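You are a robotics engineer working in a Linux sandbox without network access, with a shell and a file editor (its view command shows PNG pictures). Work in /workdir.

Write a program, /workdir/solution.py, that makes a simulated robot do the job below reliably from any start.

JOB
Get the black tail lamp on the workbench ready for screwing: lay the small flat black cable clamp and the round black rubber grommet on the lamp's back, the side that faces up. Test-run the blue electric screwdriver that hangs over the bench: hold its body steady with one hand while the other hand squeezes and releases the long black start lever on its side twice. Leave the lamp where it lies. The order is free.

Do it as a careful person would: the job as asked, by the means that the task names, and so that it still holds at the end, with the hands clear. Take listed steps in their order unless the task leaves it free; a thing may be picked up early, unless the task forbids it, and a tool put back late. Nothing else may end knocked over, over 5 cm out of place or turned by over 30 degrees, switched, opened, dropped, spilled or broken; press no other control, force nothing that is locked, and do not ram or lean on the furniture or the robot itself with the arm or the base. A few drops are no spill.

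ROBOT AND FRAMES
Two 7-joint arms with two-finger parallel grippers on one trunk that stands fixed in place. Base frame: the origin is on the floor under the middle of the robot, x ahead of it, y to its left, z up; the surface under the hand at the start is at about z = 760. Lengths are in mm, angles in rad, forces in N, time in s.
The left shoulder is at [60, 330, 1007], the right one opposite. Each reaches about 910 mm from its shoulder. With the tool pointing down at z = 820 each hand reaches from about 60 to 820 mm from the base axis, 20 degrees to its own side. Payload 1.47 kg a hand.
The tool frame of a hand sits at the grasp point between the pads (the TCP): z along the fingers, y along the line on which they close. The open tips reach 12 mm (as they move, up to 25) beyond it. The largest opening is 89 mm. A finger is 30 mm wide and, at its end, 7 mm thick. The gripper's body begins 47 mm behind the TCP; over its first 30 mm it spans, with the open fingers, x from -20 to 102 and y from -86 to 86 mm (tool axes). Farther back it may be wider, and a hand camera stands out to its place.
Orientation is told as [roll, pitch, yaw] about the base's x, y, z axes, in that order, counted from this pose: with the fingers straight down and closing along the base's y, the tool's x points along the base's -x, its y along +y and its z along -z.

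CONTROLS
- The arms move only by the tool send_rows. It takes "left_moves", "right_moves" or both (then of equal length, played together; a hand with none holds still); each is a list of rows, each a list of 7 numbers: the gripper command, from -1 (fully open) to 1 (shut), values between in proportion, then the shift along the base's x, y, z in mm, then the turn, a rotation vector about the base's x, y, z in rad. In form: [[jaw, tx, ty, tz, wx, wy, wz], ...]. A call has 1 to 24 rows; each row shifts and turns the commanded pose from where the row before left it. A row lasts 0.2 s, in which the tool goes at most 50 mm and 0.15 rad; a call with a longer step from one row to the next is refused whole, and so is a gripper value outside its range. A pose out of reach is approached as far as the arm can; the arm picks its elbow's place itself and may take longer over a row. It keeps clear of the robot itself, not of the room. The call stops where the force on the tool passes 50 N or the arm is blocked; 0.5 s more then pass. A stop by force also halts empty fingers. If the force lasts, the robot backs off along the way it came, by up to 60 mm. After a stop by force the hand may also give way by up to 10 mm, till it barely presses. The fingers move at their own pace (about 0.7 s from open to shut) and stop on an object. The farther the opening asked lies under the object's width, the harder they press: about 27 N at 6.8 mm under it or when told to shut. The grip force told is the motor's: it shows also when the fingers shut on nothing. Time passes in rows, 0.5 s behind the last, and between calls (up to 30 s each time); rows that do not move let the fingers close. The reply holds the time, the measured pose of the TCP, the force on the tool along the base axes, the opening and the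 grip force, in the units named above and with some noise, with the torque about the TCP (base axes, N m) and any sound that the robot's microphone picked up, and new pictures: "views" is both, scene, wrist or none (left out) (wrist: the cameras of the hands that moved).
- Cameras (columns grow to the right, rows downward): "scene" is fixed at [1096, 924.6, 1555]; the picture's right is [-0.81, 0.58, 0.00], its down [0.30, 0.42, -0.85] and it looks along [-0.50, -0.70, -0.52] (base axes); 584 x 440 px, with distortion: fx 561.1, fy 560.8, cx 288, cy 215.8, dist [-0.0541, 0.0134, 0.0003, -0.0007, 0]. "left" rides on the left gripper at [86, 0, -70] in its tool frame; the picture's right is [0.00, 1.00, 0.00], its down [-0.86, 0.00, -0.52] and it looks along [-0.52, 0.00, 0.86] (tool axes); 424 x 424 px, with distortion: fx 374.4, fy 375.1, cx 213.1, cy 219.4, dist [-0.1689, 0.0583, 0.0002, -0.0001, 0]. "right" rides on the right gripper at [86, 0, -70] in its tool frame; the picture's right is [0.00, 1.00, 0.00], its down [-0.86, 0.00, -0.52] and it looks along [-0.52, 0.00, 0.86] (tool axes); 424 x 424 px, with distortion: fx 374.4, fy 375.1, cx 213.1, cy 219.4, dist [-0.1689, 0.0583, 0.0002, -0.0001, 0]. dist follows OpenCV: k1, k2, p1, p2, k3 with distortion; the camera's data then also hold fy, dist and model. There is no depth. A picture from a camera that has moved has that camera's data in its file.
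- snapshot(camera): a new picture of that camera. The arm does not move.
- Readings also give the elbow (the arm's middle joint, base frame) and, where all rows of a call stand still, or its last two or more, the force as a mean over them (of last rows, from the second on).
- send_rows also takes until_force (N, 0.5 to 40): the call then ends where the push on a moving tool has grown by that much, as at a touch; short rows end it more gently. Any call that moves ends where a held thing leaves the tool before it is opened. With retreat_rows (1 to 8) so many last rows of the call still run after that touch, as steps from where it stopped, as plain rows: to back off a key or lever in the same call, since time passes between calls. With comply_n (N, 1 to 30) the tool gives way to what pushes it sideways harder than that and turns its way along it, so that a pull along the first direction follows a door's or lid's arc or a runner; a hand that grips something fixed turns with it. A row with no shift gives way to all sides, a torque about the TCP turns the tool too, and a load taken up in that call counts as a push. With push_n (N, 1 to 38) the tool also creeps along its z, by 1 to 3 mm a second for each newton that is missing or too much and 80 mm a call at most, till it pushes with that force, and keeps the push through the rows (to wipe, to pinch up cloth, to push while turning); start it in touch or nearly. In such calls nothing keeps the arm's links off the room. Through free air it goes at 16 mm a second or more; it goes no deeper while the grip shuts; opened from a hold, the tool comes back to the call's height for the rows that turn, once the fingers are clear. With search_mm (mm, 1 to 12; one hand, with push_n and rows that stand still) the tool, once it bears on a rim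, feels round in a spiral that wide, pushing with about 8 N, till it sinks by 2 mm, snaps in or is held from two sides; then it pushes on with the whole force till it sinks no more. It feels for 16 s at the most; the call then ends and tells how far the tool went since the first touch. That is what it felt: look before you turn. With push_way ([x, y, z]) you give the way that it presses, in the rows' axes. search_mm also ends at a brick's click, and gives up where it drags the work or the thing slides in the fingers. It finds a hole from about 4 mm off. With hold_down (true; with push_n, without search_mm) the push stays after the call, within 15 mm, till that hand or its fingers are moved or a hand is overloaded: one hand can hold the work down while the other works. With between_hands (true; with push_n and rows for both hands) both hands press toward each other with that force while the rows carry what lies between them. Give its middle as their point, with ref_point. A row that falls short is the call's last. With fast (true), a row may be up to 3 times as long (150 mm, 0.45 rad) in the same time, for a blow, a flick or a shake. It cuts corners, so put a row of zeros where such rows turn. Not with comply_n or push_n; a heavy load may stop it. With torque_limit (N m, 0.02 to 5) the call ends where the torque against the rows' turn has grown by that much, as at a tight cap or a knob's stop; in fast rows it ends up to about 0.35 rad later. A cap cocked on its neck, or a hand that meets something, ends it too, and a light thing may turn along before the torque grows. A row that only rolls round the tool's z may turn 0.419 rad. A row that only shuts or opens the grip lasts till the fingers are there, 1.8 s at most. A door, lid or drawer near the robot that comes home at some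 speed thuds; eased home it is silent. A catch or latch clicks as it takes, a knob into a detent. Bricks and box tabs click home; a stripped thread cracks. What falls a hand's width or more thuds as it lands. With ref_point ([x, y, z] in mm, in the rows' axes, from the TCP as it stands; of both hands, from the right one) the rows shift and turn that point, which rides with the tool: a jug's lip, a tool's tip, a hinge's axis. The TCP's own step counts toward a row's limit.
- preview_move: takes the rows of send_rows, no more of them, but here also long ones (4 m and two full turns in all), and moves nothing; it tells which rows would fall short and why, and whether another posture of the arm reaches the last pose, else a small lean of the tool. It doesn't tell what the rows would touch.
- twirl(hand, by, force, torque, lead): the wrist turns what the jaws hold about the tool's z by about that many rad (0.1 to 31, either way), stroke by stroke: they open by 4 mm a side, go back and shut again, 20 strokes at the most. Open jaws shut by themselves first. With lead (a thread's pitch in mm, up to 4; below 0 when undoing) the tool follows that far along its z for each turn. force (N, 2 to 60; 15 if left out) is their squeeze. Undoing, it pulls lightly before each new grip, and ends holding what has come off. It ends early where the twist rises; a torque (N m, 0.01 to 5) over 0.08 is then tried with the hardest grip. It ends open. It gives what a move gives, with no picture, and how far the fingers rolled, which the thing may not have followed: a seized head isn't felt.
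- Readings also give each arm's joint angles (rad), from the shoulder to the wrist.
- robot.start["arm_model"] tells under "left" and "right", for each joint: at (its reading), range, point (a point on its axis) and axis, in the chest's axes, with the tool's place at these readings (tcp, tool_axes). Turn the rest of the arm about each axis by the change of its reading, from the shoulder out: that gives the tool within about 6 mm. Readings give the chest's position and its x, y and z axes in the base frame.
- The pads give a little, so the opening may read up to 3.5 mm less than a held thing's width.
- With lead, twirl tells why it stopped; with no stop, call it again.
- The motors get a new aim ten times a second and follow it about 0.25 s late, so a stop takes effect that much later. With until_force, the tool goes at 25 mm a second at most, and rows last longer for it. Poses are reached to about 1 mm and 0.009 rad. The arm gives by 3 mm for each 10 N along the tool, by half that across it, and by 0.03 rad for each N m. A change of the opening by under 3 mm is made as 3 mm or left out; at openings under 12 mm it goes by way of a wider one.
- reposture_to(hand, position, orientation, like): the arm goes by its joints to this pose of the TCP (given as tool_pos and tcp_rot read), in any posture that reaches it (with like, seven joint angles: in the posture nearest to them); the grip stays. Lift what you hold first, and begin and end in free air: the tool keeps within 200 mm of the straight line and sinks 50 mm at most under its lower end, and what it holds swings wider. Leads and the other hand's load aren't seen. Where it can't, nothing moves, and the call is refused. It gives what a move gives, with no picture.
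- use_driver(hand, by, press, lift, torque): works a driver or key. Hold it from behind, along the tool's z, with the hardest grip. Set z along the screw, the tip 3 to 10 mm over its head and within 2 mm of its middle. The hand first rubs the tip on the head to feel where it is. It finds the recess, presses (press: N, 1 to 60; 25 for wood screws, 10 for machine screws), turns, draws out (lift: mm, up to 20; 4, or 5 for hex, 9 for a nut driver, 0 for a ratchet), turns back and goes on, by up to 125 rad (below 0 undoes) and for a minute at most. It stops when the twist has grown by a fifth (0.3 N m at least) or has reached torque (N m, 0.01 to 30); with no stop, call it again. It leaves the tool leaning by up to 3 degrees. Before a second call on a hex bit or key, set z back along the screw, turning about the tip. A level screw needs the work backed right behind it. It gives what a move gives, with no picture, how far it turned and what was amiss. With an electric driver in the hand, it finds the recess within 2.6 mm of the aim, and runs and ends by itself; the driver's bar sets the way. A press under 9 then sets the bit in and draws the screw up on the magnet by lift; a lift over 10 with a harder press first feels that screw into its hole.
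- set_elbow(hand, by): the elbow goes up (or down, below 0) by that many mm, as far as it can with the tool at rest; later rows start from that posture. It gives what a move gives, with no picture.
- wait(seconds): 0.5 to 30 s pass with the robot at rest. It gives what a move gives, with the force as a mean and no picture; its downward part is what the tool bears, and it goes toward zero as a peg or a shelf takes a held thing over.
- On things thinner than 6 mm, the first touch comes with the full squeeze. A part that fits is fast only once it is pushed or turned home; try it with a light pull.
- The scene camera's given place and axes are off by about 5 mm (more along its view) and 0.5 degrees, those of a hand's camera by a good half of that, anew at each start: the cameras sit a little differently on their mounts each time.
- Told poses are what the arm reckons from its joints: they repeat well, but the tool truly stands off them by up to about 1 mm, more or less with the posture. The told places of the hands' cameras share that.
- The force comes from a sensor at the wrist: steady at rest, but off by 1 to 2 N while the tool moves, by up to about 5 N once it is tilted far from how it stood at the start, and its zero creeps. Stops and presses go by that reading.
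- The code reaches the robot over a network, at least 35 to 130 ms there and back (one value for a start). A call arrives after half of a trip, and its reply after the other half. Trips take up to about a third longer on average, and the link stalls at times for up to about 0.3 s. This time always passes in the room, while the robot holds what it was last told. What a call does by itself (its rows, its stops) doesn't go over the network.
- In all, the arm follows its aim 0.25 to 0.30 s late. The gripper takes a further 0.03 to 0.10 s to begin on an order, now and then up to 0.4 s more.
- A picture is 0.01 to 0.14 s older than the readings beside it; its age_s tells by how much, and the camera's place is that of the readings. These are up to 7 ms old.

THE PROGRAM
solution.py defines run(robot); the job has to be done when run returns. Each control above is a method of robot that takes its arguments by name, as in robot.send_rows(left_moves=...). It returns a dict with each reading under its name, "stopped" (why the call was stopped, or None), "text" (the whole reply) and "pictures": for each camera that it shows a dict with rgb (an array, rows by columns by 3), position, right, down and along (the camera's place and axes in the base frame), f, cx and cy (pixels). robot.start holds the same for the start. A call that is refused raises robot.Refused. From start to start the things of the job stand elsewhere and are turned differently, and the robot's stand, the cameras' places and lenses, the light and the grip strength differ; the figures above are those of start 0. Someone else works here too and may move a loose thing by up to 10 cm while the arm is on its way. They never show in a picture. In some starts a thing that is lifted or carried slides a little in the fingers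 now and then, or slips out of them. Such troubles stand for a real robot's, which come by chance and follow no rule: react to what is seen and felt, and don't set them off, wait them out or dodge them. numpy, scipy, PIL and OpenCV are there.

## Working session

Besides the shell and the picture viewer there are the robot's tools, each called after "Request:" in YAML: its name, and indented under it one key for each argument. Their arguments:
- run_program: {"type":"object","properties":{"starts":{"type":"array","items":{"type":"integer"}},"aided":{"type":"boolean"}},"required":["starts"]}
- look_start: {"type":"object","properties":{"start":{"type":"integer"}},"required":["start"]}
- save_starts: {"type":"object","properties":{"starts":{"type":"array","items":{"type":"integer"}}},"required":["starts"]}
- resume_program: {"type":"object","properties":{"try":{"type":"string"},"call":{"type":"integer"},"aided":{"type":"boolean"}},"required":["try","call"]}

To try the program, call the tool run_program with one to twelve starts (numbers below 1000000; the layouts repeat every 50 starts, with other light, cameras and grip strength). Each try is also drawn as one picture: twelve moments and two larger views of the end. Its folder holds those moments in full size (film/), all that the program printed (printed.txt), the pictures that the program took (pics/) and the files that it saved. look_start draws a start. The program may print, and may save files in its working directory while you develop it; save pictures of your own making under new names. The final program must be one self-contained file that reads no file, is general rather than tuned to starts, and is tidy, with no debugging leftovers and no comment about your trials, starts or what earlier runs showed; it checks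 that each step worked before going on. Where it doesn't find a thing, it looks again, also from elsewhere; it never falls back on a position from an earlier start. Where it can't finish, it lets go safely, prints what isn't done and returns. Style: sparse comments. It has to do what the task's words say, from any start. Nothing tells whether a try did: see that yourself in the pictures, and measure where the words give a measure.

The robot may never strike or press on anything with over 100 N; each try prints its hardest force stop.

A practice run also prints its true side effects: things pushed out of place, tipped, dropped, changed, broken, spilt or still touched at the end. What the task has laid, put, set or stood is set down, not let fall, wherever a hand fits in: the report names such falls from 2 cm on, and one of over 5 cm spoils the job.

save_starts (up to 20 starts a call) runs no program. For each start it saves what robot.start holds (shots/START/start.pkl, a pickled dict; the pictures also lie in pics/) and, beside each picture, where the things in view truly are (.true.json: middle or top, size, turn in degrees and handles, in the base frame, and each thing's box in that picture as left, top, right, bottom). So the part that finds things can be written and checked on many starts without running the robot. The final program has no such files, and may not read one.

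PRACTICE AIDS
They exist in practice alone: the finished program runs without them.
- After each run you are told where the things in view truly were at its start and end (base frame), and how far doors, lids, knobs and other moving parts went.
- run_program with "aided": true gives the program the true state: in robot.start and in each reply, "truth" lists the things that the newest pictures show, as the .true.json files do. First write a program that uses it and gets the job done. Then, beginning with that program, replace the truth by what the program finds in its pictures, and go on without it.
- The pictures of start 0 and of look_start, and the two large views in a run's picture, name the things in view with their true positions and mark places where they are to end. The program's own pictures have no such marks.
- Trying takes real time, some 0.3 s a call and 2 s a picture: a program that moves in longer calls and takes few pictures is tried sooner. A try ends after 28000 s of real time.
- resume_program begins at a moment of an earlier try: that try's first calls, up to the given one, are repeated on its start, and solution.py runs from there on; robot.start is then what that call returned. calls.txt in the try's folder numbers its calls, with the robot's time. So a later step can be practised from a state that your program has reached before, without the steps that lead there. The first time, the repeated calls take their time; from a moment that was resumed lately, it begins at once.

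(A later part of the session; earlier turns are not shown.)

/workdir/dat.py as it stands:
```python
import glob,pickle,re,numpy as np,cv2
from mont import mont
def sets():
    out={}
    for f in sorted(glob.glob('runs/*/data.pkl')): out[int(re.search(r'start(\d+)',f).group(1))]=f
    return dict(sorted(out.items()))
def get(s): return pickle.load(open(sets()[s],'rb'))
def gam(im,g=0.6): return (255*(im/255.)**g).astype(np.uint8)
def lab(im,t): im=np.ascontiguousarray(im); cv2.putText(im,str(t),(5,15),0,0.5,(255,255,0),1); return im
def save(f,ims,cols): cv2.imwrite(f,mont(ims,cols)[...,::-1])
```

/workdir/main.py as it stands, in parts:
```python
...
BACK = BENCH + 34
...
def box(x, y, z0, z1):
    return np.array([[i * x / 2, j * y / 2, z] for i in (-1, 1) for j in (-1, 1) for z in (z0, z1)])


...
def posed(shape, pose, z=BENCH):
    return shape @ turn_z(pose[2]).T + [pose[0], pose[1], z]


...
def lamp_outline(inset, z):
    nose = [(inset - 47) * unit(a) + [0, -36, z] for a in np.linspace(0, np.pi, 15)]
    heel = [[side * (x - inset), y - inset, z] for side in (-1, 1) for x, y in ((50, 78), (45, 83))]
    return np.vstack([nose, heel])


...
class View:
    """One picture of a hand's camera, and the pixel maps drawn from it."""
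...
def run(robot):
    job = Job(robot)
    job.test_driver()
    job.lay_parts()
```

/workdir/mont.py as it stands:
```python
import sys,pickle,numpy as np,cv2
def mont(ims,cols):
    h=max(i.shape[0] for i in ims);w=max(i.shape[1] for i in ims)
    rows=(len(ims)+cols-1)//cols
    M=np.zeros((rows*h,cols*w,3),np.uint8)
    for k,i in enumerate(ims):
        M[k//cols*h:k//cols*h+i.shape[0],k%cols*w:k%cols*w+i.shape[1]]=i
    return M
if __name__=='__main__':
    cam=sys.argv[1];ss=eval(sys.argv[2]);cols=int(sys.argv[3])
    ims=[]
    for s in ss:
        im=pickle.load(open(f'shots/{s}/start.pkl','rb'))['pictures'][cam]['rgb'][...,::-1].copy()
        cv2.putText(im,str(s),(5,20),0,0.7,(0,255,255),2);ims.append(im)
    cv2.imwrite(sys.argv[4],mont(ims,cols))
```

Request:
run_program:
  starts: [1,2,3,8,12,16,19,23,25,26]
  aided: true

```text
start 1: the program ran to its end; ended at 375 s after 207 calls; force stops 0; side effects: none; picture: runs/008_start1/film.png
truly, at the start (base frame, mm): rubber grommet middle [504.0, 137.0, 769.0], turned 88.0 degrees; black tail lamp middle [369.0, 157.0, 784.0], turned 63.0 degrees; black cable clamp middle [389.0, -89.0, 763.0], turned 39.0 degrees; electric screwdriver middle [683.0, 70.0, 944.0], turned -95.0 degrees; driver start lever middle [697.0, 57.0, 927.0], turned to -0.0 degrees (shut 0.0, open 4.0); lamp lead middle [375.0, 166.0, 808.0]; white connector middle [304.0, 261.0, 775.0], turned 93.0 degrees; connector latch middle [297.0, 260.0, 774.0], turned to -0.0 degrees (shut 0.0, open 4.0); direction switch middle [689.0, 86.0, 971.0], slid to 0.0 (shut 0.0, open 7.0); round foam pad middle [547.0, 407.0, 762.0], turned -102.0 degrees; round foam pad middle [564.0, 407.0, 762.0], turned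 -102.0 degrees; round foam pad middle [547.0, 424.0, 762.0], turned -102.0 degrees; torque ring middle [682.0, 68.0, 834.0], turned to 90.0 degrees (shut 0.0, open 180.0); round foam pad middle [564.0, 424.0, 762.0], turned -102.0 degrees; round foam pad middle [581.0, 407.0, 762.0], turned -102.0 degrees; round foam pad middle [547.0, 441.0, 762.0], turned -102.0 degrees
truly, at the end (base frame, mm): rubber grommet middle [380.0, 141.0, 803.0], turned -116.0 degrees; black tail lamp middle [369.0, 157.0, 784.0], turned 63.0 degrees; black cable clamp middle [327.0, 156.0, 797.0], turned 60.0 degrees; electric screwdriver middle [684.0, 71.0, 944.0], turned -95.0 degrees; driver start lever middle [698.0, 58.0, 927.0], turned to -0.0 degrees (shut 0.0, open 4.0); green start button middle [170.0, 543.0, 767.0], slid to -0.0 (shut 0.0, open 4.0); red stop button middle [115.0, 543.0, 767.0], slid to -0.0 (shut 0.0, open 4.0); belt speed dial middle [45.0, 543.0, 769.0], turned to 0.0 degrees (shut 0.0, open 120.0); white connector middle [304.0, 260.0, 775.0], turned 93.0 degrees; round foam pad middle [547.0, 492.0, 762.0], turned -102.0 degrees; round foam pad middle [547.0, 475.0, 762.0], turned -102.0 degrees; round foam pad middle [547.0, 458.0, 762.0], turned -102.0 degrees; round foam pad middle [547.0, 441.0, 762.0], turned -102.0 degrees; round foam pad middle [547.0, 424.0, 762.0], turned -102.0 degrees; round foam pad middle [564.0, 492.0, 762.0], turned -102.0 degrees; round foam pad middle [564.0, 475.0, 762.0], turned -102.0 degrees
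truly, parts that move: driver start lever turns from 0 (shut) to 4 (open) degrees: -0 at the start, -0 to 4 on the way, -0 at the end; connector latch turns from 0 (shut) to 4 (open) degrees: -0 at the start, -0 to -0 on the way, -0 at the end; direction switch slides from 0 (shut) to 7 (open) mm: 0 at the start, 0 to 0 on the way, 0 at the end; torque ring turns from 0 (shut) to 180 (open) degrees: 90 at the start, 90 to 90 on the way, 90 at the end; driver bit turns from 0 (shut) to 360 (open) degrees: 0 at the start, 0 to 20763.2 on the way, 20763.2 at the end; tool drawer slides from 0 (shut) to 270 (open) mm: 0 at the start, 0 to 0 on the way, 0 at the end; green start button slides from 0 (shut) to 4 (open) mm: -0 at the start, -0 to -0 on the way, -0 at the end; red stop button slides from 0 (shut) to 4 (open) mm: -0 at the start, -0 to -0 on the way, -0 at the end
no free place for the rubber grommet on the lamp
the rubber grommet was not found
the rubber grommet was not found

start 2: the program ran to its end; ended at 222 s after 119 calls; force stops 0; side effects: none; picture: runs/008_start2/film.png
truly, at the start (base frame, mm): rubber grommet middle [447.0, 146.0, 769.0], turned -113.0 degrees; black tail lamp middle [452.0, 0.0, 784.0], turned 99.0 degrees; black cable clamp middle [568.0, -383.0, 763.0], turned -155.0 degrees; electric screwdriver middle [733.0, 70.0, 944.0], turned -95.0 degrees; driver start lever middle [747.0, 57.0, 927.0], turned to -0.0 degrees (shut 0.0, open 4.0); connector latch middle [389.0, -94.0, 776.0], turned to -0.0 degrees (shut 0.0, open 4.0); white connector middle [391.0, -89.0, 776.0], turned 156.0 degrees; lamp lead middle [482.0, -16.0, 806.0]; blue parts tray middle [685.0, -285.0, 774.0], turned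 -90.0 degrees; yellow parts tray middle [685.0, -385.0, 774.0], turned -90.0 degrees; torque ring middle [732.0, 68.0, 834.0], turned to 90.0 degrees (shut 0.0, open 180.0)
truly, at the end (base frame, mm): rubber grommet middle [466.0, -1.0, 803.0], turned -45.0 degrees; black tail lamp middle [452.0, 0.0, 784.0], turned 99.0 degrees; black cable clamp middle [432.0, -14.0, 797.0], turned -151.0 degrees; electric screwdriver middle [733.0, 70.0, 945.0], turned -95.0 degrees; driver start lever middle [746.0, 57.0, 927.0], turned to -0.0 degrees (shut 0.0, open 4.0); green start button middle [220.0, 543.0, 767.0], slid to -0.0 (shut 0.0, open 4.0); red stop button middle [165.0, 543.0, 767.0], slid to -0.0 (shut 0.0, open 4.0); belt speed dial middle [95.0, 543.0, 769.0], turned to 0.0 degrees (shut 0.0, open 120.0)
truly, parts that move: driver start lever turns from 0 (shut) to 4 (open) degrees: -0 at the start, -0 to 4 on the way, -0 at the end; connector latch turns from 0 (shut) to 4 (open) degrees: -0 at the start, -0 to -0 on the way, -0 at the end; torque ring turns from 0 (shut) to 180 (open) degrees: 90 at the start, 90 to 90 on the way, 90 at the end; direction switch slides from 0 (shut) to 7 (open) mm: 0 at the start, 0 to 0 on the way, 0 at the end; driver bit turns from 0 (shut) to 360 (open) degrees: 0 at the start, 0 to 22491 on the way, 22491 at the end; green start button slides from 0 (shut) to 4 (open) mm: -0 at the start, -0 to -0 on the way, -0 at the end; belt speed dial turns from 0 (shut) to 120 (open) degrees: 0 at the start, 0 to 0 on the way, 0 at the end; red main switch turns from 0 (shut) to 90 (open) degrees: 90 at the start, 90 to 90 on the way, 90 at the end

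start 3: the program ran to its end; ended at 199 s after 115 calls; force stops 0; side effects: none; picture: runs/008_start3/film.png
truly, at the start (base frame, mm): rubber grommet middle [443.0, 251.0, 769.0], turned 60.0 degrees; black tail lamp middle [498.0, -36.0, 784.0], turned -175.0 degrees; black cable clamp middle [639.0, 33.0, 763.0], turned 53.0 degrees; electric screwdriver middle [783.0, 70.0, 944.0], turned -95.0 degrees; driver start lever middle [797.0, 57.0, 927.0], turned to -0.0 degrees (shut 0.0, open 4.0); lamp lead middle [556.0, -38.0, 823.0]; green start button middle [270.0, 543.0, 767.0], slid to -0.0 (shut 0.0, open 4.0); round foam pad middle [647.0, 407.0, 762.0], turned -102.0 degrees; round foam pad middle [647.0, 424.0, 762.0], turned -102.0 degrees; round foam pad middle [664.0, 407.0, 762.0], turned -102.0 degrees; round foam pad middle [647.0, 441.0, 762.0], turned -102.0 degrees; red stop button middle [215.0, 543.0, 767.0], slid to -0.0 (shut 0.0, open 4.0); round foam pad middle [664.0, 424.0, 762.0], turned -102.0 degrees; white connector middle [647.0, 48.0, 775.0], turned -12.0 degrees; round foam pad middle [647.0, 458.0, 762.0], turned -102.0 degrees; round foam pad middle [681.0, 407.0, 762.0], turned -102.0 degrees
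truly, at the end (base frame, mm): rubber grommet middle [493.0, -16.0, 803.0], turned -170.0 degrees; black tail lamp middle [492.0, -40.0, 784.0], turned -175.0 degrees; black cable clamp middle [472.0, -11.0, 797.0], turned 0.0 degrees; electric screwdriver middle [783.0, 71.0, 944.0], turned -95.0 degrees; driver start lever middle [797.0, 58.0, 926.0], turned to -0.0 degrees (shut 0.0, open 4.0); green start button middle [270.0, 543.0, 767.0], slid to -0.0 (shut 0.0, open 4.0); red stop button middle [215.0, 543.0, 767.0], slid to -0.0 (shut 0.0, open 4.0); belt speed dial middle [145.0, 543.0, 769.0], turned to 0.0 degrees (shut 0.0, open 120.0)
truly, parts that move: driver start lever turns from 0 (shut) to 4 (open) degrees: -0 at the start, -0 to 4 on the way, -0 at the end; green start button slides from 0 (shut) to 4 (open) mm: -0 at the start, -0 to -0 on the way, -0 at the end; red stop button slides from 0 (shut) to 4 (open) mm: -0 at the start, -0 to -0 on the way, -0 at the end; direction switch slides from 0 (shut) to 7 (open) mm: 0 at the start, 0 to 0 on the way, 0 at the end; torque ring turns from 0 (shut) to 180 (open) degrees: 90 at the start, 90 to 90 on the way, 90 at the end; driver bit turns from 0 (shut) to 360 (open) degrees: 0 at the start, 0 to 21478.1 on the way, 21478.1 at the end; connector latch turns from 0 (shut) to 4 (open) degrees: -0 at the start, -0 to -0 on the way, -0 at the end; belt speed dial turns from 0 (shut) to 120 (open) degrees: 0 at the start, 0 to 0 on the way, 0 at the end

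start 8: the program ran to its end; ended at 217 s after 122 calls; force stops 0; side effects: none; picture: runs/008_start8/film.png
truly, at the start (base frame, mm): rubber grommet middle [375.0, 62.0, 769.0], turned 1.0 degrees; black tail lamp middle [607.0, 73.0, 784.0], turned 50.0 degrees; black cable clamp middle [454.0, -255.0, 763.0], turned 53.0 degrees; electric screwdriver middle [733.0, 70.0, 944.0], turned -95.0 degrees; driver start lever middle [747.0, 57.0, 927.0], turned to -0.0 degrees (shut 0.0, open 4.0); connector latch middle [566.0, 180.0, 775.0], turned to -0.0 degrees (shut 0.0, open 4.0); white connector middle [573.0, 180.0, 775.0], turned 84.0 degrees; lamp lead middle [622.0, 80.0, 807.0]
truly, at the end (base frame, mm): rubber grommet middle [622.0, 59.0, 803.0], turned 155.0 degrees; black tail lamp middle [607.0, 73.0, 784.0], turned 50.0 degrees; black cable clamp middle [572.0, 77.0, 797.0], turned 30.0 degrees; electric screwdriver middle [734.0, 71.0, 944.0], turned -95.0 degrees; driver start lever middle [747.0, 58.0, 926.0], turned to -0.0 degrees (shut 0.0, open 4.0); green start button middle [220.0, 543.0, 767.0], slid to -0.0 (shut 0.0, open 4.0); red stop button middle [165.0, 543.0, 767.0], slid to -0.0 (shut 0.0, open 4.0); belt speed dial middle [95.0, 543.0, 769.0], turned to 0.0 degrees (shut 0.0, open 120.0)
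truly, parts that move: driver start lever turns from 0 (shut) to 4 (open) degrees: -0 at the start, -0 to 4 on the way, -0 at the end; connector latch turns from 0 (shut) to 4 (open) degrees: -0 at the start, -0 to -0 on the way, -0 at the end; direction switch slides from 0 (shut) to 7 (open) mm: 0 at the start, 0 to 0 on the way, 0 at the end; torque ring turns from 0 (shut) to 180 (open) degrees: 90 at the start, 90 to 90 on the way, 90 at the end; driver bit turns from 0 (shut) to 360 (open) degrees: 0 at the start, 0 to 20763.2 on the way, 20763.2 at the end; green start button slides from 0 (shut) to 4 (open) mm: -0 at the start, -0 to -0 on the way, -0 at the end; red stop button slides from 0 (shut) to 4 (open) mm: -0 at the start, -0 to -0 on the way, -0 at the end; belt speed dial turns from 0 (shut) to 120 (open) degrees: 0 at the start, 0 to 0 on the way, 0 at the end

start 12: the program ran to its end; ended at 209 s after 116 calls; force stops 0; side effects: none; picture: runs/008_start12/film.png
truly, at the start (base frame, mm): rubber grommet middle [477.0, -126.0, 769.0], turned -59.0 degrees; black tail lamp middle [568.0, 190.0, 784.0], turned 2.0 degrees; black cable clamp middle [388.0, -280.0, 763.0], turned -44.0 degrees; electric screwdriver middle [733.0, 70.0, 944.0], turned -95.0 degrees; driver start lever middle [747.0, 57.0, 927.0], turned to -0.0 degrees (shut 0.0, open 4.0)
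truly, at the end (base frame, mm): rubber grommet middle [562.0, 209.0, 803.0], turned 61.0 degrees; black tail lamp middle [568.0, 190.0, 784.0], turned 2.0 degrees; black cable clamp middle [569.0, 172.0, 797.0], turned 105.0 degrees; electric screwdriver middle [733.0, 70.0, 944.0], turned -95.0 degrees; driver start lever middle [747.0, 57.0, 926.0], turned to -0.0 degrees (shut 0.0, open 4.0); green start button middle [220.0, 543.0, 767.0], slid to -0.0 (shut 0.0, open 4.0); red stop button middle [165.0, 543.0, 767.0], slid to -0.0 (shut 0.0, open 4.0); belt speed dial middle [95.0, 543.0, 769.0], turned to 0.0 degrees (shut 0.0, open 120.0)
truly, parts that move: driver start lever turns from 0 (shut) to 4 (open) degrees: -0 at the start, -0 to 4 on the way, -0 at the end; direction switch slides from 0 (shut) to 7 (open) mm: 0 at the start, 0 to 0 on the way, 0 at the end; torque ring turns from 0 (shut) to 180 (open) degrees: 90 at the start, 90 to 90 on the way, 90 at the end; driver bit turns from 0 (shut) to 360 (open) degrees: 0 at the start, 0 to 21776 on the way, 21776 at the end; green start button slides from 0 (shut) to 4 (open) mm: -0 at the start, -0 to -0 on the way, -0 at the end; tool drawer slides from 0 (shut) to 270 (open) mm: 0 at the start, 0 to 0 on the way, 0 at the end; cleaning drawer slides from 0 (shut) to 270 (open) mm: 0 at the start, 0 to 0 on the way, 0 at the end; red stop button slides from 0 (shut) to 4 (open) mm: -0 at the start, -0 to -0 on the way, -0 at the end

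start 16: the program ran to its end; ended at 209 s after 119 calls; force stops 0; side effects: none; picture: runs/008_start16/film.png
truly, at the start (base frame, mm): rubber grommet middle [385.0, 120.0, 769.0], turned -1.0 degrees; black tail lamp middle [592.0, 125.0, 784.0], turned 92.0 degrees; black cable clamp middle [578.0, -192.0, 763.0], turned -103.0 degrees; electric screwdriver middle [733.0, 70.0, 944.0], turned -95.0 degrees; driver start lever middle [747.0, 57.0, 927.0], turned to -0.0 degrees (shut 0.0, open 4.0); connector latch middle [466.0, 127.0, 775.0], turned to -0.0 degrees (shut 0.0, open 4.0); white connector middle [473.0, 128.0, 776.0], turned 99.0 degrees; lamp lead middle [589.0, 90.0, 805.0]
truly, at the end (base frame, mm): rubber grommet middle [572.0, 104.0, 803.0], turned 35.0 degrees; black tail lamp middle [592.0, 125.0, 784.0], turned 92.0 degrees; black cable clamp middle [603.0, 115.0, 797.0], turned 165.0 degrees; electric screwdriver middle [734.0, 71.0, 944.0], turned -95.0 degrees; driver start lever middle [748.0, 58.0, 927.0], turned to -0.0 degrees (shut 0.0, open 4.0); green start button middle [220.0, 543.0, 767.0], slid to -0.0 (shut 0.0, open 4.0); red stop button middle [165.0, 543.0, 767.0], slid to -0.0 (shut 0.0, open 4.0); belt speed dial middle [95.0, 543.0, 769.0], turned to 0.0 degrees (shut 0.0, open 120.0)
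truly, parts that move: driver start lever turns from 0 (shut) to 4 (open) degrees: -0 at the start, -0 to 4 on the way, -0 at the end; connector latch turns from 0 (shut) to 4 (open) degrees: -0 at the start, -0 to -0 on the way, -0 at the end; direction switch slides from 0 (shut) to 7 (open) mm: 0 at the start, 0 to 0 on the way, 0 at the end; torque ring turns from 0 (shut) to 180 (open) degrees: 90 at the start, 90 to 90 on the way, 90 at the end; driver bit turns from 0 (shut) to 360 (open) degrees: 0 at the start, 0 to 20524.8 on the way, 20524.8 at the end; green start button slides from 0 (shut) to 4 (open) mm: -0 at the start, -0 to -0 on the way, -0 at the end; red stop button slides from 0 (shut) to 4 (open) mm: -0 at the start, -0 to -0 on the way, -0 at the end; belt speed dial turns from 0 (shut) to 120 (open) degrees: 0 at the start, 0 to 0 on the way, 0 at the end

start 19: the program ran to its end; ended at 210 s after 117 calls; force stops 0; side effects: none; picture: runs/008_start19/film.png
truly, at the start (base frame, mm): rubber grommet middle [549.0, 139.0, 769.0], turned -95.0 degrees; black tail lamp middle [397.0, 72.0, 784.0], turned -86.0 degrees; black cable clamp middle [544.0, -276.0, 763.0], turned -90.0 degrees; electric screwdriver middle [683.0, 120.0, 944.0], turned -95.0 degrees; driver start lever middle [697.0, 107.0, 927.0], turned to -0.0 degrees (shut 0.0, open 4.0); lamp lead middle [445.0, 117.0, 810.0]; connector latch middle [387.0, 188.0, 774.0], turned to -0.0 degrees (shut 0.0, open 4.0); white connector middle [394.0, 187.0, 776.0], turned 83.0 degrees; direction switch middle [689.0, 136.0, 971.0], slid to 0.0 (shut 0.0, open 7.0); torque ring middle [682.0, 118.0, 834.0], turned to 90.0 degrees (shut 0.0, open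 180.0); blue parts tray middle [635.0, -235.0, 774.0], turned -90.0 degrees; driver bit middle [682.0, 117.0, 805.0], turned to 0.0 degrees (shut 0.0, open 360.0)
truly, at the end (base frame, mm): rubber grommet middle [375.0, 73.0, 803.0], turned 37.0 degrees; black tail lamp middle [397.0, 72.0, 784.0], turned -86.0 degrees; black cable clamp middle [391.0, 57.0, 797.0], turned -30.0 degrees; electric screwdriver middle [683.0, 120.0, 944.0], turned -95.0 degrees; driver start lever middle [697.0, 107.0, 927.0], turned to -0.0 degrees (shut 0.0, open 4.0); green start button middle [170.0, 593.0, 767.0], slid to -0.0 (shut 0.0, open 4.0); red stop button middle [115.0, 593.0, 767.0], slid to -0.0 (shut 0.0, open 4.0); belt speed dial middle [45.0, 593.0, 769.0], turned to 0.0 degrees (shut 0.0, open 120.0); round foam pad middle [547.0, 457.0, 762.0], turned -102.0 degrees; round foam pad middle [564.0, 457.0, 762.0], turned -102.0 degrees
truly, parts that move: driver start lever turns from 0 (shut) to 4 (open) degrees: -0 at the start, -0 to 4 on the way, -0 at the end; connector latch turns from 0 (shut) to 4 (open) degrees: -0 at the start, -0 to -0 on the way, -0 at the end; direction switch slides from 0 (shut) to 7 (open) mm: 0 at the start, 0 to 0 on the way, 0 at the end; torque ring turns from 0 (shut) to 180 (open) degrees: 90 at the start, 90 to 90 on the way, 90 at the end; driver bit turns from 0 (shut) to 360 (open) degrees: 0 at the start, 0 to 21835.6 on the way, 21835.6 at the end; green start button slides from 0 (shut) to 4 (open) mm: -0 at the start, -0 to -0 on the way, -0 at the end; red stop button slides from 0 (shut) to 4 (open) mm: -0 at the start, -0 to -0 on the way, -0 at the end; belt speed dial turns from 0 (shut) to 120 (open) degrees: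 0 at the start, 0 to 0 on the way, 0 at the end

start 23: the program ran to its end; ended at 220 s after 118 calls; force stops 0; side effects: none; picture: runs/008_start23/film.png
truly, at the start (base frame, mm): rubber grommet middle [643.0, 362.0, 769.0], turned 148.0 degrees; black tail lamp middle [457.0, -125.0, 784.0], turned -177.0 degrees; black cable clamp middle [425.0, 96.0, 763.0], turned -86.0 degrees; electric screwdriver middle [783.0, 120.0, 944.0], turned -95.0 degrees; driver start lever middle [797.0, 107.0, 927.0], turned to -0.0 degrees (shut 0.0, open 4.0); green start button middle [270.0, 593.0, 767.0], slid to -0.0 (shut 0.0, open 4.0); red stop button middle [215.0, 593.0, 767.0], slid to -0.0 (shut 0.0, open 4.0); belt speed dial middle [145.0, 593.0, 769.0], turned to 0.0 degrees (shut 0.0, open 120.0); lamp lead middle [505.0, -120.0, 811.0]; white connector middle [525.0, -2.0, 776.0], turned 20.0 degrees; round foam pad middle [647.0, 542.0, 762.0], turned -102.0 degrees
truly, at the end (base frame, mm): rubber grommet middle [448.0, -97.0, 803.0], turned -128.0 degrees; black tail lamp middle [457.0, -125.0, 784.0], turned -177.0 degrees; black cable clamp middle [472.0, -146.0, 797.0], turned 60.0 degrees; electric screwdriver middle [785.0, 122.0, 944.0], turned -96.0 degrees; driver start lever middle [798.0, 109.0, 926.0], turned to -0.0 degrees (shut 0.0, open 4.0); green start button middle [270.0, 593.0, 767.0], slid to -0.0 (shut 0.0, open 4.0); red stop button middle [215.0, 593.0, 767.0], slid to -0.0 (shut 0.0, open 4.0); belt speed dial middle [145.0, 593.0, 769.0], turned to 0.0 degrees (shut 0.0, open 120.0)
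truly, parts that move: driver start lever turns from 0 (shut) to 4 (open) degrees: -0 at the start, -0 to 4 on the way, -0 at the end; green start button slides from 0 (shut) to 4 (open) mm: -0 at the start, -0 to -0 on the way, -0 at the end; red stop button slides from 0 (shut) to 4 (open) mm: -0 at the start, -0 to -0 on the way, -0 at the end; belt speed dial turns from 0 (shut) to 120 (open) degrees: 0 at the start, 0 to 0 on the way, 0 at the end; direction switch slides from 0 (shut) to 7 (open) mm: 0 at the start, 0 to 0 on the way, 0 at the end; torque ring turns from 0 (shut) to 180 (open) degrees: 90 at the start, 90 to 90 on the way, 90 at the end; driver bit turns from 0 (shut) to 360 (open) degrees: 0 at the start, 0 to 22252.7 on the way, 22252.7 at the end; connector latch turns from 0 (shut) to 4 (open) degrees: -0 at the start, -0 to -0 on the way, -0 at the end

start 25: the program ran to its end; ended at 207 s after 119 calls; force stops 0; side effects: none; picture: runs/008_start25/film.png
truly, at the start (base frame, mm): rubber grommet middle [646.0, 165.0, 769.0], turned 180.0 degrees; black tail lamp middle [519.0, -178.0, 784.0], turned 34.0 degrees; black cable clamp middle [608.0, -304.0, 763.0], turned 44.0 degrees; electric screwdriver middle [783.0, 70.0, 944.0], turned -95.0 degrees; driver start lever middle [797.0, 57.0, 927.0], turned to -0.0 degrees (shut 0.0, open 4.0); lamp lead middle [525.0, -79.0, 795.0]; green start button middle [270.0, 543.0, 767.0], slid to -0.0 (shut 0.0, open 4.0); red stop button middle [215.0, 543.0, 767.0], slid to -0.0 (shut 0.0, open 4.0); white connector middle [663.0, -150.0, 776.0], turned -123.0 degrees; belt speed dial middle [145.0, 543.0, 769.0], turned to 0.0 degrees (shut 0.0, open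 120.0)
truly, at the end (base frame, mm): rubber grommet middle [515.0, -195.0, 803.0], turned -126.0 degrees; black tail lamp middle [519.0, -178.0, 784.0], turned 34.0 degrees; black cable clamp middle [525.0, -167.0, 797.0], turned 60.0 degrees; electric screwdriver middle [782.0, 70.0, 944.0], turned -94.0 degrees; driver start lever middle [796.0, 57.0, 927.0], turned to -0.0 degrees (shut 0.0, open 4.0); green start button middle [270.0, 543.0, 767.0], slid to -0.0 (shut 0.0, open 4.0); red stop button middle [215.0, 543.0, 767.0], slid to -0.0 (shut 0.0, open 4.0); belt speed dial middle [145.0, 543.0, 769.0], turned to 0.0 degrees (shut 0.0, open 120.0)
truly, parts that move: driver start lever turns from 0 (shut) to 4 (open) degrees: -0 at the start, -0 to 4 on the way, -0 at the end; green start button slides from 0 (shut) to 4 (open) mm: -0 at the start, -0 to -0 on the way, -0 at the end; red stop button slides from 0 (shut) to 4 (open) mm: -0 at the start, -0 to -0 on the way, -0 at the end; belt speed dial turns from 0 (shut) to 120 (open) degrees: 0 at the start, 0 to 0 on the way, 0 at the end; direction switch slides from 0 (shut) to 7 (open) mm: 0 at the start, 0 to 0 on the way, 0 at the end; torque ring turns from 0 (shut) to 180 (open) degrees: 90 at the start, 90 to 90 on the way, 90 at the end; driver bit turns from 0 (shut) to 360 (open) degrees: 0 at the start, 0 to 20822.7 on the way, 20822.7 at the end; connector latch turns from 0 (shut) to 4 (open) degrees: -0 at the start, -0 to -0 on the way, -0 at the end

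start 26: the program ran to its end; ended at 210 s after 116 calls; force stops 0; side effects: none; picture: runs/008_start26/film.png
truly, at the start (base frame, mm): rubber grommet middle [624.0, 309.0, 769.0], turned -176.0 degrees; black tail lamp middle [655.0, 87.0, 784.0], turned 150.0 degrees; black cable clamp middle [538.0, -21.0, 763.0], turned 26.0 degrees; electric screwdriver middle [783.0, 70.0, 944.0], turned -95.0 degrees; driver start lever middle [797.0, 58.0, 927.0], turned to -0.0 degrees (shut 0.0, open 4.0); green start button middle [270.0, 543.0, 767.0], slid to -0.0 (shut 0.0, open 4.0); round foam pad middle [647.0, 408.0, 762.0], turned -102.0 degrees
truly, at the end (base frame, mm): rubber grommet middle [666.0, 108.0, 803.0], turned -100.0 degrees; black tail lamp middle [655.0, 87.0, 784.0], turned 150.0 degrees; black cable clamp middle [656.0, 55.0, 797.0], turned 45.0 degrees; electric screwdriver middle [782.0, 71.0, 944.0], turned -94.0 degrees; driver start lever middle [795.0, 59.0, 927.0], turned to -0.0 degrees (shut 0.0, open 4.0); green start button middle [270.0, 543.0, 767.0], slid to -0.0 (shut 0.0, open 4.0); red stop button middle [215.0, 543.0, 767.0], slid to -0.0 (shut 0.0, open 4.0); belt speed dial middle [145.0, 543.0, 769.0], turned to 0.0 degrees (shut 0.0, open 120.0)
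truly, parts that move: driver start lever turns from 0 (shut) to 4 (open) degrees: -0 at the start, -0 to 4 on the way, -0 at the end; green start button slides from 0 (shut) to 4 (open) mm: -0 at the start, -0 to -0 on the way, -0 at the end; direction switch slides from 0 (shut) to 7 (open) mm: 0 at the start, 0 to 0 on the way, 0 at the end; torque ring turns from 0 (shut) to 180 (open) degrees: 90 at the start, 90 to 90 on the way, 90 at the end; driver bit turns from 0 (shut) to 360 (open) degrees: 0 at the start, 0 to 27793.6 on the way, 27793.6 at the end; connector latch turns from 0 (shut) to 4 (open) degrees: -0 at the start, -0 to -0 on the way, -0 at the end; red stop button slides from 0 (shut) to 4 (open) mm: -0 at the start, -0 to -0 on the way, -0 at the end; belt speed dial turns from 0 (shut) to 120 (open) degrees: 0 at the start, 0 to 0 on the way, 0 at the end
```

```bash
cd /workdir && grep -v "^  view" runs/008_start1/trace.txt | cut -c1-150 | awk '/^plan_grip/{n++} n>=1' | grep -v " uf- .* o88" | head -90
```

```text
plan_grip [14, 15, 16, 17] ([389.16, -89.47, 2.24] (1.57 11 0.80) 14 0.00 53.42) 
  #51 t84.8 l n23 uf- p[389.6, -90.8, 901.0] F[-0.2, -0.2, 0.2] o25.5 g0.0  
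  #53 t88.4 l n15 uf8 p[389.5, -89.5, 830.1] F[0.1, 0.0, 0.0] o25.2 g0.1  
  #55 t90.7 l n8 uf8 p[389.6, -89.2, 791.0] F[-0.3, -0.5, 0.1] o25.5 g0.0  
  #56 t92.6 l n12 uf3 p[390.2, -89.1, 786.2] F[0.2, -0.3, 0.9] o25.5 g0.2 stopped in row 7 (left hand): the force on the tool changed by as much as wa
  #57 t93.4 l n1 uf- p[388.3, -89.3, 787.2] F[-0.1, 0.0, -0.1] o25.5 g0.0  
  #58 t95.0 l n3 uf- p[388.5, -89.3, 787.3] F[-0.1, -0.2, 0.0] o10.8 g27.7  
  #59 t96.8 l n6 uf- p[389.5, -89.5, 900.3] F[-0.1, 0.0, 0.1] o10.8 g27.7  
pick [] (left (1.57 11 0.80) arr) 
plan_spot [] ([327.82, 155.79, 2.62] 3.60) 
  #60 t101.0 l n8 uf- p[327.1, 156.1, 909.5] F[-0.3, 0.0, 0.0] o10.8 g28.1  
fit_lamp [20] ([369.72, 155.78, 1.1] 0.71) 
  #62 t105.0 l n16 uf5 p[326.9, 155.5, 834.7] F[-0.2, -0.1, 0.0] o10.8 g27.7  
  #63 t108.8 l n21 uf2.5 p[327.5, 155.6, 820.6] F[-0.3, 0.0, 0.3] o10.8 g27.8 stopped in row 16 (left hand): the force on the tool changed by as much 
  #64 t110.2 l n3 uf- p[327.5, 155.6, 820.6] F[-0.4, -0.1, 0.1] o17.5 g0.1  
  #65 t111.6 l n4 uf- p[326.9, 155.6, 850.9] F[-0.3, 0.0, 0.0] o17.5 g0.2  
  #66 t112.8 l n3 uf- p[327.4, 155.6, 899.6] F[-0.3, 0.1, 0.0] o17.5 g0.1  
put [] None 
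spot_lamp [21, 22, 23, 24, 25, 26] (([369.65, 156.85, 1.09] 0.87) ([373.31, 154.64, 4.1] 0.35) ([257.08, 23.17, 0.06] 0.25) ([256.83, 33.54, 3.11] 0.2
fit_lamp [21, 22, 23, 24, 25, 26] ([369.03, 157.09, 1.09] 0.85) [0.85, -2.04, 0.0]
inspect_lamp [21, 22, 23, 24, 25, 26] (v v v v v v) 
spot_part [6, 7] (([505.06, 135.84, -0.04] 0.82) ([326.25, 223.04, -0.07] 0.37) ([753.36, -186.39, -0.42] 0.30) ([759.28, 42.51, 0.16] 0.26) ([590.39,
spot_part [30] (([504.66, 136.39, 0.01] 0.93) ([436.7, 119.14, 0.08] 0.20) ([374.72, 198.42, 0.23] 0.18) ([439.89, 139.07, 0.45] 0.17)) 
fit_part [27, 28, 29, 30] ([504.37, 136.46, 0.17] 0.81) [0.76, -2.2, 0.0]
plan_grip [27, 28, 29, 30] ([504.37, 136.46, -0.09] (2.88 28 3.00) 14 0.00 14.21) 
  #87 t149.3 l n24 uf- p[505.7, 135.3, 904.9] F[-0.6, 0.1, 0.1] o42.0 g0.1  
  #88 t151.3 l n7 uf- p[505.4, 135.5, 900.2] F[-0.3, -0.3, 0.1] o42.0 g0.1  
  #90 t154.9 l n15 uf8 p[503.6, 136.5, 828.4] F[-0.4, -0.1, 0.0] o42.0 g0.0  
  #92 t157.2 l n8 uf8 p[504.3, 137.1, 789.7] F[-0.4, -0.2, 0.1] o42.0 g0.0  
  #93 t159.3 l n12 uf3 p[504.2, 136.4, 785.1] F[-0.4, 0.3, 0.7] o42.0 g0.1 stopped in row 8 (left hand): the force on the tool changed by as much as w
  #94 t160.1 l n1 uf- p[505.0, 135.5, 789.7] F[-0.5, 0.0, 0.1] o42.0 g0.1  
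  #95 t161.5 l n3 uf- p[504.7, 136.8, 789.5] F[-0.3, -0.1, 0.0] o25.9 g27.9  
  #96 t163.3 l n6 uf- p[504.9, 136.0, 900.3] F[-0.6, -0.2, 0.2] o25.9 g27.6  
pick [] (left (2.88 28 3.00) arr) 
plan_spot [] ([380.42, 139.93, 2.88] 8.37) 
  #97 t169.4 l n24 uf- p[380.1, 141.1, 909.7] F[-0.3, -0.1, 0.0] o25.9 g28.0  
  #98 t170.2 l n1 uf- p[380.2, 141.1, 909.6] F[-0.4, -0.1, 0.2] o25.9 g27.1  
fit_lamp [33] ([377.05, 152.7, 1.06] 0.69) 
  #100 t174.2 l n16 uf- p[369.6, 172.1, 969.5] F[-0.5, -0.3, -0.1] o25.9 g28.1  
  #102 t176.6 l n9 uf- p[381.0, 166.2, 970.2] F[-0.6, 0.0, 0.3] o25.9 g28.0  
  #104 t179.1 l n9 uf- p[384.1, 152.3, 969.5] F[-0.2, 0.1, 0.2] o25.9 g27.7  
  #106 t181.6 l n9 uf- p[373.2, 142.6, 970.1] F[-0.3, -0.1, 0.1] o25.9 g27.4  
  #108 t184.0 l n9 uf- p[358.5, 145.2, 971.1] F[-0.3, -0.2, 0.3] o25.9 g28.5  
  #110 t186.5 l n9 uf- p[354.0, 158.8, 970.5] F[-0.4, 0.0, 0.0] o25.9 g27.7  
spot_lamp [34, 35, 36, 37, 38, 39] (([369.16, 156.86, 1.09] 0.91) ([367.99, 158.06, 4.13] 0.39) ([257.15, 296.05, 6.42] 0.30) ([255.96, 64.5, 3.11] 0.
fit_lamp [34, 35, 36, 37, 38, 39] ([369.0, 157.0, 1.09] 0.88) [0.92, -2.02, 0.0]
inspect_lamp [34, 35, 36, 37, 38, 39] (v v v v v v) 
plan_spot [] ([378.61, 140.77, 2.36] 6.59) 
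  #112 t194.7 l n21 uf- p[378.7, 141.1, 910.3] F[-0.5, -0.1, -0.1] o25.9 g27.9  
fit_lamp [40] ([375.94, 152.06, 1.08] 0.52) 
  #114 t199.4 l n20 uf- p[369.1, 171.3, 968.7] F[-0.3, -0.1, -0.1] o25.9 g27.9  
  #116 t201.9 l n9 uf- p[381.0, 166.4, 970.6] F[-0.5, 0.0, 0.1] o25.9 g27.9  
  #118 t204.4 l n9 uf- p[382.4, 150.7, 969.5] F[-0.4, 0.1, 0.0] o25.9 g28.1  
  #120 t206.9 l n9 uf- p[373.1, 142.6, 970.5] F[-0.4, 0.1, 0.0] o25.9 g28.3  
  #122 t209.3 l n9 uf- p[358.3, 145.4, 969.4] F[-0.4, 0.1, -0.6] o25.9 g27.7  
  #124 t211.8 l n9 uf- p[354.3, 159.2, 970.3] F[-0.4, -0.1, 0.1] o25.9 g27.6  
spot_lamp [41, 42, 43, 44, 45, 46] (([369.16, 156.8, 1.09] 0.91) ([367.96, 158.1, 4.13] 0.39) ([256.23, 60.88, 3.12] 0.27) ([259.73, 308.57, 0.02] 0.2
fit_lamp [41, 42, 43, 44, 45, 46] ([369.04, 156.88, 1.09] 0.87) [0.81, -1.82, 0.0]
inspect_lamp [41, 42, 43, 44, 45, 46] (v v v v v v) 
plan_spot [] ([376.86, 141.55, 2.62] 6.84) 
  #126 t220.2 l n23 uf- p[377.1, 141.8, 911.0] F[-0.4, 0.1, 0.1] o25.9 g27.9  
fit_lamp [47] ([377.79, 153.58, 1.08] 0.62) 
  #128 t224.5 l n18 uf- p[368.3, 171.9, 970.7] F[-0.4, 0.0, 0.0] o25.9 g28.2  
  #130 t227.1 l n9 uf- p[381.7, 166.0, 969.3] F[-0.4, 0.2, 0.3] o25.9 g28.3  
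  #132 t229.5 l n9 uf- p[383.5, 151.2, 970.7] F[-0.5, 0.2, 0.0] o25.9 g27.7  
  #134 t232.0 l n9 uf- p[371.5, 142.6, 970.3] F[-0.3, 0.1, 0.0] o25.9 g27.5  
  #136 t234.4 l n9 uf- p[359.9, 146.2, 969.9] F[-0.4, -0.1, 0.0] o25.9 g28.4  
  #138 t236.9 l n9 uf- p[354.3, 157.6, 969.7] F[-0.4, 0.2, 0.0] o25.9 g27.4  
spot_lamp [48, 49, 50, 51, 52, 53] (([369.32, 156.78, 1.09] 0.90) ([367.48, 158.02, 4.13] 0.38) ([255.67, 58.2, 3.12] 0.26) ([259.34, 297.15, 6.31] 0.
fit_lamp [48, 49, 50, 51, 52, 53] ([369.01, 156.94, 1.09] 0.87) [0.98, -2.01, 0.0]
inspect_lamp [48, 49, 50, 51, 52, 53] (v v v v v v) 
plan_spot [] ([380.4, 139.8, 2.62] 7.35) 
  #140 t245.2 l n23 uf- p[380.3, 140.5, 910.1] F[-0.4, 0.1, 0.1] o25.9 g28.1  
fit_lamp [54] ([377.64, 154.02, 1.07] 0.63) 
put RAISED Trouble('no free place for the rubber grommet on the lamp')
  #142 t247.1 l n3 uf- p[380.3, 140.5, 910.2] F[-0.1, 0.0, 0.1] o34.3 g0.1  thud
spot_part [55, 56] (([704.55, -466.01, 0.23] 0.23) ([583.17, -490.15, 0.21] 0.21) ([583.25, -490.24, 0.08] 0.21) ([752.44, -225.6, -0.37] 0.18) ([579.
spot_part [57, 58] (([753.05, 99.28, 0.18] 0.41) ([753.18, 99.32, -0.44] 0.41) ([339.62, 133.17, -0.18] 0.22) ([444.6, 152.13, 0.12] 0.21) ([396.46, 1
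spot_part [59, 60] (([755.46, -186.08, -0.06] 0.27) ([755.32, -185.97, 0.2] 0.27) ([755.49, -185.99, 1.03] 0.27) ([702.72, -464.69, 0.22] 0.22) ([753.
spot_part [61, 62] (([753.38, -186.59, -0.42] 0.28) ([588.92, -485.26, -0.1] 0.22) ([588.72, -485.32, 0.5] 0.22) ([287.28, -229.74, 0.16] 0.12) ([286.
pick RAISED Trouble('the rubber grommet was not found')
spot_part [65, 66] (([752.87, 99.38, 0.48] 0.42) ([752.91, 99.32, -0.15] 0.42) ([339.17, 133.04, -0.1] 0.22) ([444.0, 153.53, 0.12] 0.22) ([405.49, 10
spot_part [67, 68] (([754.98, -186.31, 0.24] 0.22) ([755.48, -186.17, -1.59] 0.22) ([754.99, -186.15, 0.21] 0.22) ([753.46, -202.72, -0.41] 0.16) ([28
spot_part [69, 70] (([753.67, -186.32, -0.11] 0.29) ([594.46, -481.81, 0.21] 0.20) ([591.61, -483.32, -1.02] 0.20) ([579.05, -506.89, 0.16] 0.17) ([28
spot_part [71, 72] (([704.46, -465.56, 0.23] 0.22) ([583.54, -489.67, 0.04] 0.20) ([752.29, -226.05, -0.18] 0.19) ([707.9, -503.62, 0.1] 0.16) ([579.6
pick RAISED Trouble('the rubber grommet was not found')
TRUE black tail lamp [369.0, 157.0, 784.0] 63.0 0
TRUE black cable clamp [327.0, 156.0, 797.0] 60.0 0
TRUE rubber grommet [380.0, 141.0, 803.0] -116.0 0
```

```bash
cd /workdir && grep -v "^  view" runs/008_start3/trace.txt | cut -c1-150 | awk '/^test_driver/{n++} n>=1' | grep -v " uf- .* o88" | head -60
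```

```text
test_driver [] None 
spot_lamp [6, 7] (([500.31, -35.36, 3.23] 0.93) ([499.98, -36.49, 6.43] 0.49) ([349.32, -392.58, 0.02] 0.48) ([343.26, 399.29, 3.12] 0.37) ([346.49, -
spot_part [6, 7] (([638.38, 33.38, 0.91] 0.59) ([442.67, 258.65, 1.58] 0.41) ([476.89, -111.79, 1.55] 0.36) ([472.31, 34.31, 2.47] 0.26) ([467.22, -10
spot_lamp [8, 9, 10, 11, 12, 13] (([497.36, -36.15, 3.22] 1.05) ([496.06, -39.52, 6.3] 0.45) ([357.22, 88.15, 0.04] 0.28) ([357.5, -136.47, 3.12] 0.27
fit_lamp [8, 9, 10, 11, 12, 13] ([497.72, -36.37, 3.22] 0.99) [-1.56, -1.15, 0.0]
inspect_lamp [8, 9, 10, 11, 12, 13] (v v v v v v) 
spot_part [17] (([639.2, 33.39, 0.93] 0.80) ([614.14, -27.89, 1.88] 0.45) ([598.86, -34.15, 1.8] 0.45) ([584.81, -39.58, 1.83] 0.45)) 
fit_part [14, 15, 16, 17] ([638.83, 33.24, 0.95] 0.53) [-1.09, -1.37, 0.0]
plan_grip [14, 15, 16, 17] ([638.83, 33.24, 0.95] (0 28 0.60) 14 0.00 8.46) 
  #51 t86.5 l n10 uf- p[639.1, 33.0, 899.8] F[-0.1, 0.4, -0.4] o42.0 g0.0  
  #53 t90.2 l n15 uf8 p[639.0, 32.3, 829.2] F[-0.4, -0.4, -0.6] o42.0 g0.1  
  #55 t92.5 l n8 uf8 p[638.9, 33.6, 790.3] F[-0.4, -0.4, 0.6] o42.0 g0.0  
  #56 t95.0 l n12 uf3 p[639.3, 33.2, 784.2] F[-0.7, -0.2, 0.6] o42.0 g0.0 stopped in row 10 (left hand): the force on the tool changed by as much as w
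  #57 t95.8 l n1 uf- p[638.3, 33.6, 785.8] F[-0.6, -0.5, 0.3] o42.0 g0.0  
  #58 t97.4 l n3 uf- p[638.3, 33.2, 786.0] F[-0.2, -0.1, 0.5] o27.5 g28.4  
  #59 t99.2 l n6 uf- p[637.9, 33.9, 899.5] F[-0.3, -0.1, -1.0] o27.5 g27.8  
pick [] (left (0 28 0.60) arr) 
plan_spot [] ([475.44, -8.03, -0.0] 2.55) 
  #60 t103.9 l n10 uf- p[476.1, -7.9, 909.9] F[0.7, 0.4, -0.3] o27.5 g27.9  
fit_lamp [20] ([497.01, -37.52, 3.22] 1.17) 
  #62 t107.8 l n16 uf5 p[476.1, -7.8, 832.9] F[0.4, 1.4, 0.4] o27.5 g27.8  
  #63 t111.8 l n19 uf2.5 p[476.7, -7.2, 819.5] F[0.5, 1.8, 1.3] o27.5 g27.6 stopped in row 17 (left hand): the force on the tool changed by as much as
  #64 t113.2 l n3 uf- p[475.8, -8.0, 819.5] F[-0.9, 0.0, 0.5] o34.0 g0.0  
  #65 t114.6 l n4 uf- p[476.1, -7.6, 849.3] F[0.0, 0.0, -0.9] o34.8 g0.2  
  #66 t115.8 l n3 uf- p[476.1, -7.6, 899.4] F[0.1, 0.4, -1.3] o34.5 g0.0  
put [] None 
spot_lamp [21, 22, 23, 24, 25, 26] (([492.11, -40.06, 3.23] 1.13) ([496.86, -42.03, 6.54] 0.37) ([354.91, 155.83, 3.14] 0.33) ([353.81, 136.29, 0.13] 
fit_lamp [21, 22, 23, 24, 25, 26] ([492.19, -40.42, 3.24] 0.99) [-1.41, -1.38, 0.0]
inspect_lamp [21, 22, 23, 24, 25, 26] (v v v v v v) 
spot_part [6, 7] (([440.25, 252.56, -0.08] 0.86) ([474.32, -108.14, 0.03] 0.27) ([479.7, 33.4, 0.27] 0.20) ([479.35, 33.24, -0.03] 0.20) ([553.56, -99
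spot_part [30] (([442.18, 251.33, 0.13] 0.95) ([384.74, 372.19, -0.39] 0.05) ([385.91, 126.07, 0.46] -0.02) ([384.56, 116.01, -0.02] -0.03)) 
fit_part [27, 28, 29, 30] ([442.83, 251.55, 0.13] 0.81) [-1.89, -1.23, 0.0]
plan_grip [27, 28, 29, 30] ([442.83, 251.55, 0.13] (0.00 28 3.00) 14 0.00 14.67) 
  #87 t146.8 l n2 uf- p[442.8, 250.6, 900.2] F[-0.4, -0.1, 0.0] o42.0 g0.1  
  #89 t150.4 l n15 uf8 p[443.0, 252.7, 828.6] F[-0.4, -0.3, -0.3] o42.0 g0.1  
  #91 t152.7 l n8 uf8 p[442.8, 252.2, 789.3] F[-0.2, -0.2, 0.2] o42.0 g0.1  
  #92 t154.9 l n11 uf3 p[443.1, 251.3, 783.7] F[-0.6, 0.1, 0.2] o42.0 g0.0 stopped in row 8 (left hand): the force on the tool changed by as much as w
  #93 t155.7 l n1 uf- p[442.0, 252.3, 788.0] F[-0.8, -0.7, -0.3] o42.0 g0.1  
  #94 t157.1 l n3 uf- p[442.2, 252.3, 788.4] F[-0.3, -0.3, 1.1] o25.5 g28.6  
  #95 t158.9 l n6 uf- p[442.2, 252.6, 899.4] F[-0.1, 0.0, -0.2] o25.5 g27.3  
pick [] (left (0.00 28 3.00) arr) 
plan_spot [] ([493.92, -16.16, 2.36] -2.12) 
  #96 t164.2 l n20 uf- p[494.9, -16.3, 910.4] F[-0.5, -0.3, -0.2] o25.5 g28.0  
fit_lamp [33] ([492.79, -38.99, 3.24] 1.01) 
  #98 t167.9 l n15 uf5 p[493.2, -16.5, 835.7] F[-0.7, -0.3, -0.1] o25.5 g27.7  
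  #99 t171.6 l n19 uf2.5 p[493.4, -16.7, 823.0] F[-0.3, -0.2, 0.4] o25.5 g27.9 stopped in row 16 (left hand): the force on the tool changed by as much
  #100 t173.0 l n3 uf- p[493.6, -16.4, 823.0] F[-0.6, -0.2, 0.2] o35.2 g0.1  
  #101 t174.4 l n4 uf- p[493.1, -16.6, 852.5] F[-0.6, -0.3, -0.4] o35.2 g0.1  
  #102 t175.6 l n3 uf- p[493.1, -15.8, 900.6] F[-0.3, -0.4, -0.2] o35.2 g0.0  
put [] None 
spot_lamp [34, 35, 36, 37, 38, 39] (([492.43, -40.24, 3.24] 1.13) ([494.1, -43.41, 6.45] 0.37) ([356.12, -150.68, 6.32] 0.31) ([354.95, 70.91, 0.03] 0
fit_lamp [34, 35, 36, 37, 38, 39] ([492.41, -40.46, 3.23] 0.99) [-1.62, -1.01, 0.0]
inspect_lamp [34, 35, 36, 37, 38, 39] (v v v v v v) 
TRUE black tail lamp [492.0, -40.0, 784.0] -175.0 0
TRUE black cable clamp [472.0, -11.0, 797.0] 0.0 0
TRUE rubber grommet [493.0, -16.0, 803.0] -170.0 0
```

```bash
cd /workdir && cat > lv.py <<'E'
"""lv.py run [views...]: montage of logged views and planned spots"""
import sys,pickle,glob,numpy as np,cv2
from dat import gam,lab,save
from main import *
def load(run): return pickle.load(open(glob.glob(f'runs/*{run}/log.pkl')[0] if not run.startswith('runs') else run+'/log.pkl','rb'))
def view(L,i,mount=None):
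    v=L['views'][i]; return View(v['pic'],v['axes'],v['opening'],v['mount'] if mount is None else mount)
def spotim(e):
    _,top,lamp,(spot,mark),width,held=e
    H=(top.shape[0]-1)//2; k=424/top.shape[0]
    im=cv2.applyColorMap(np.clip((top-BACK)*4,0,255).astype(np.uint8),cv2.COLORMAP_JET)[...,::-1].copy(); im[top<=0]=40
    im=cv2.resize(im,(424,424),interpolation=cv2.INTER_NEAREST)
    def poly(p,c): cv2.polylines(im,[cv2.convexHull(np.round((p[:,:2]-lamp[:2]+H+.5)*k).astype(np.int32))],True,c,1)
    poly(posed(lamp_outline(6,0),lamp),(255,255,255)); poly(posed(held,spot),(255,0,255))
    for s in (-1,1): poly(posed(box(30,7,0,0)+[0,s*(width/2+7),0],spot),(255,255,0))
    return lab(im[::-1],f'{mark:.1f}')
if __name__=='__main__':
    L=load(sys.argv[1])
    ims=[lab(gam(np.array(L['views'][int(i)]['pic']['rgb'])),i) for i in sys.argv[2:] if i!='s']
    if 's' in sys.argv: ims+=[spotim(e) for e in L['ev'] if e[0]=='spot'][:4]
    save('v/a.png',ims,min(4,len(ims)) if len(ims)!=6 else 3)
E
python lv.py 008_start3 8 10 20 33 34 37 s
```

```text
(no output)
```

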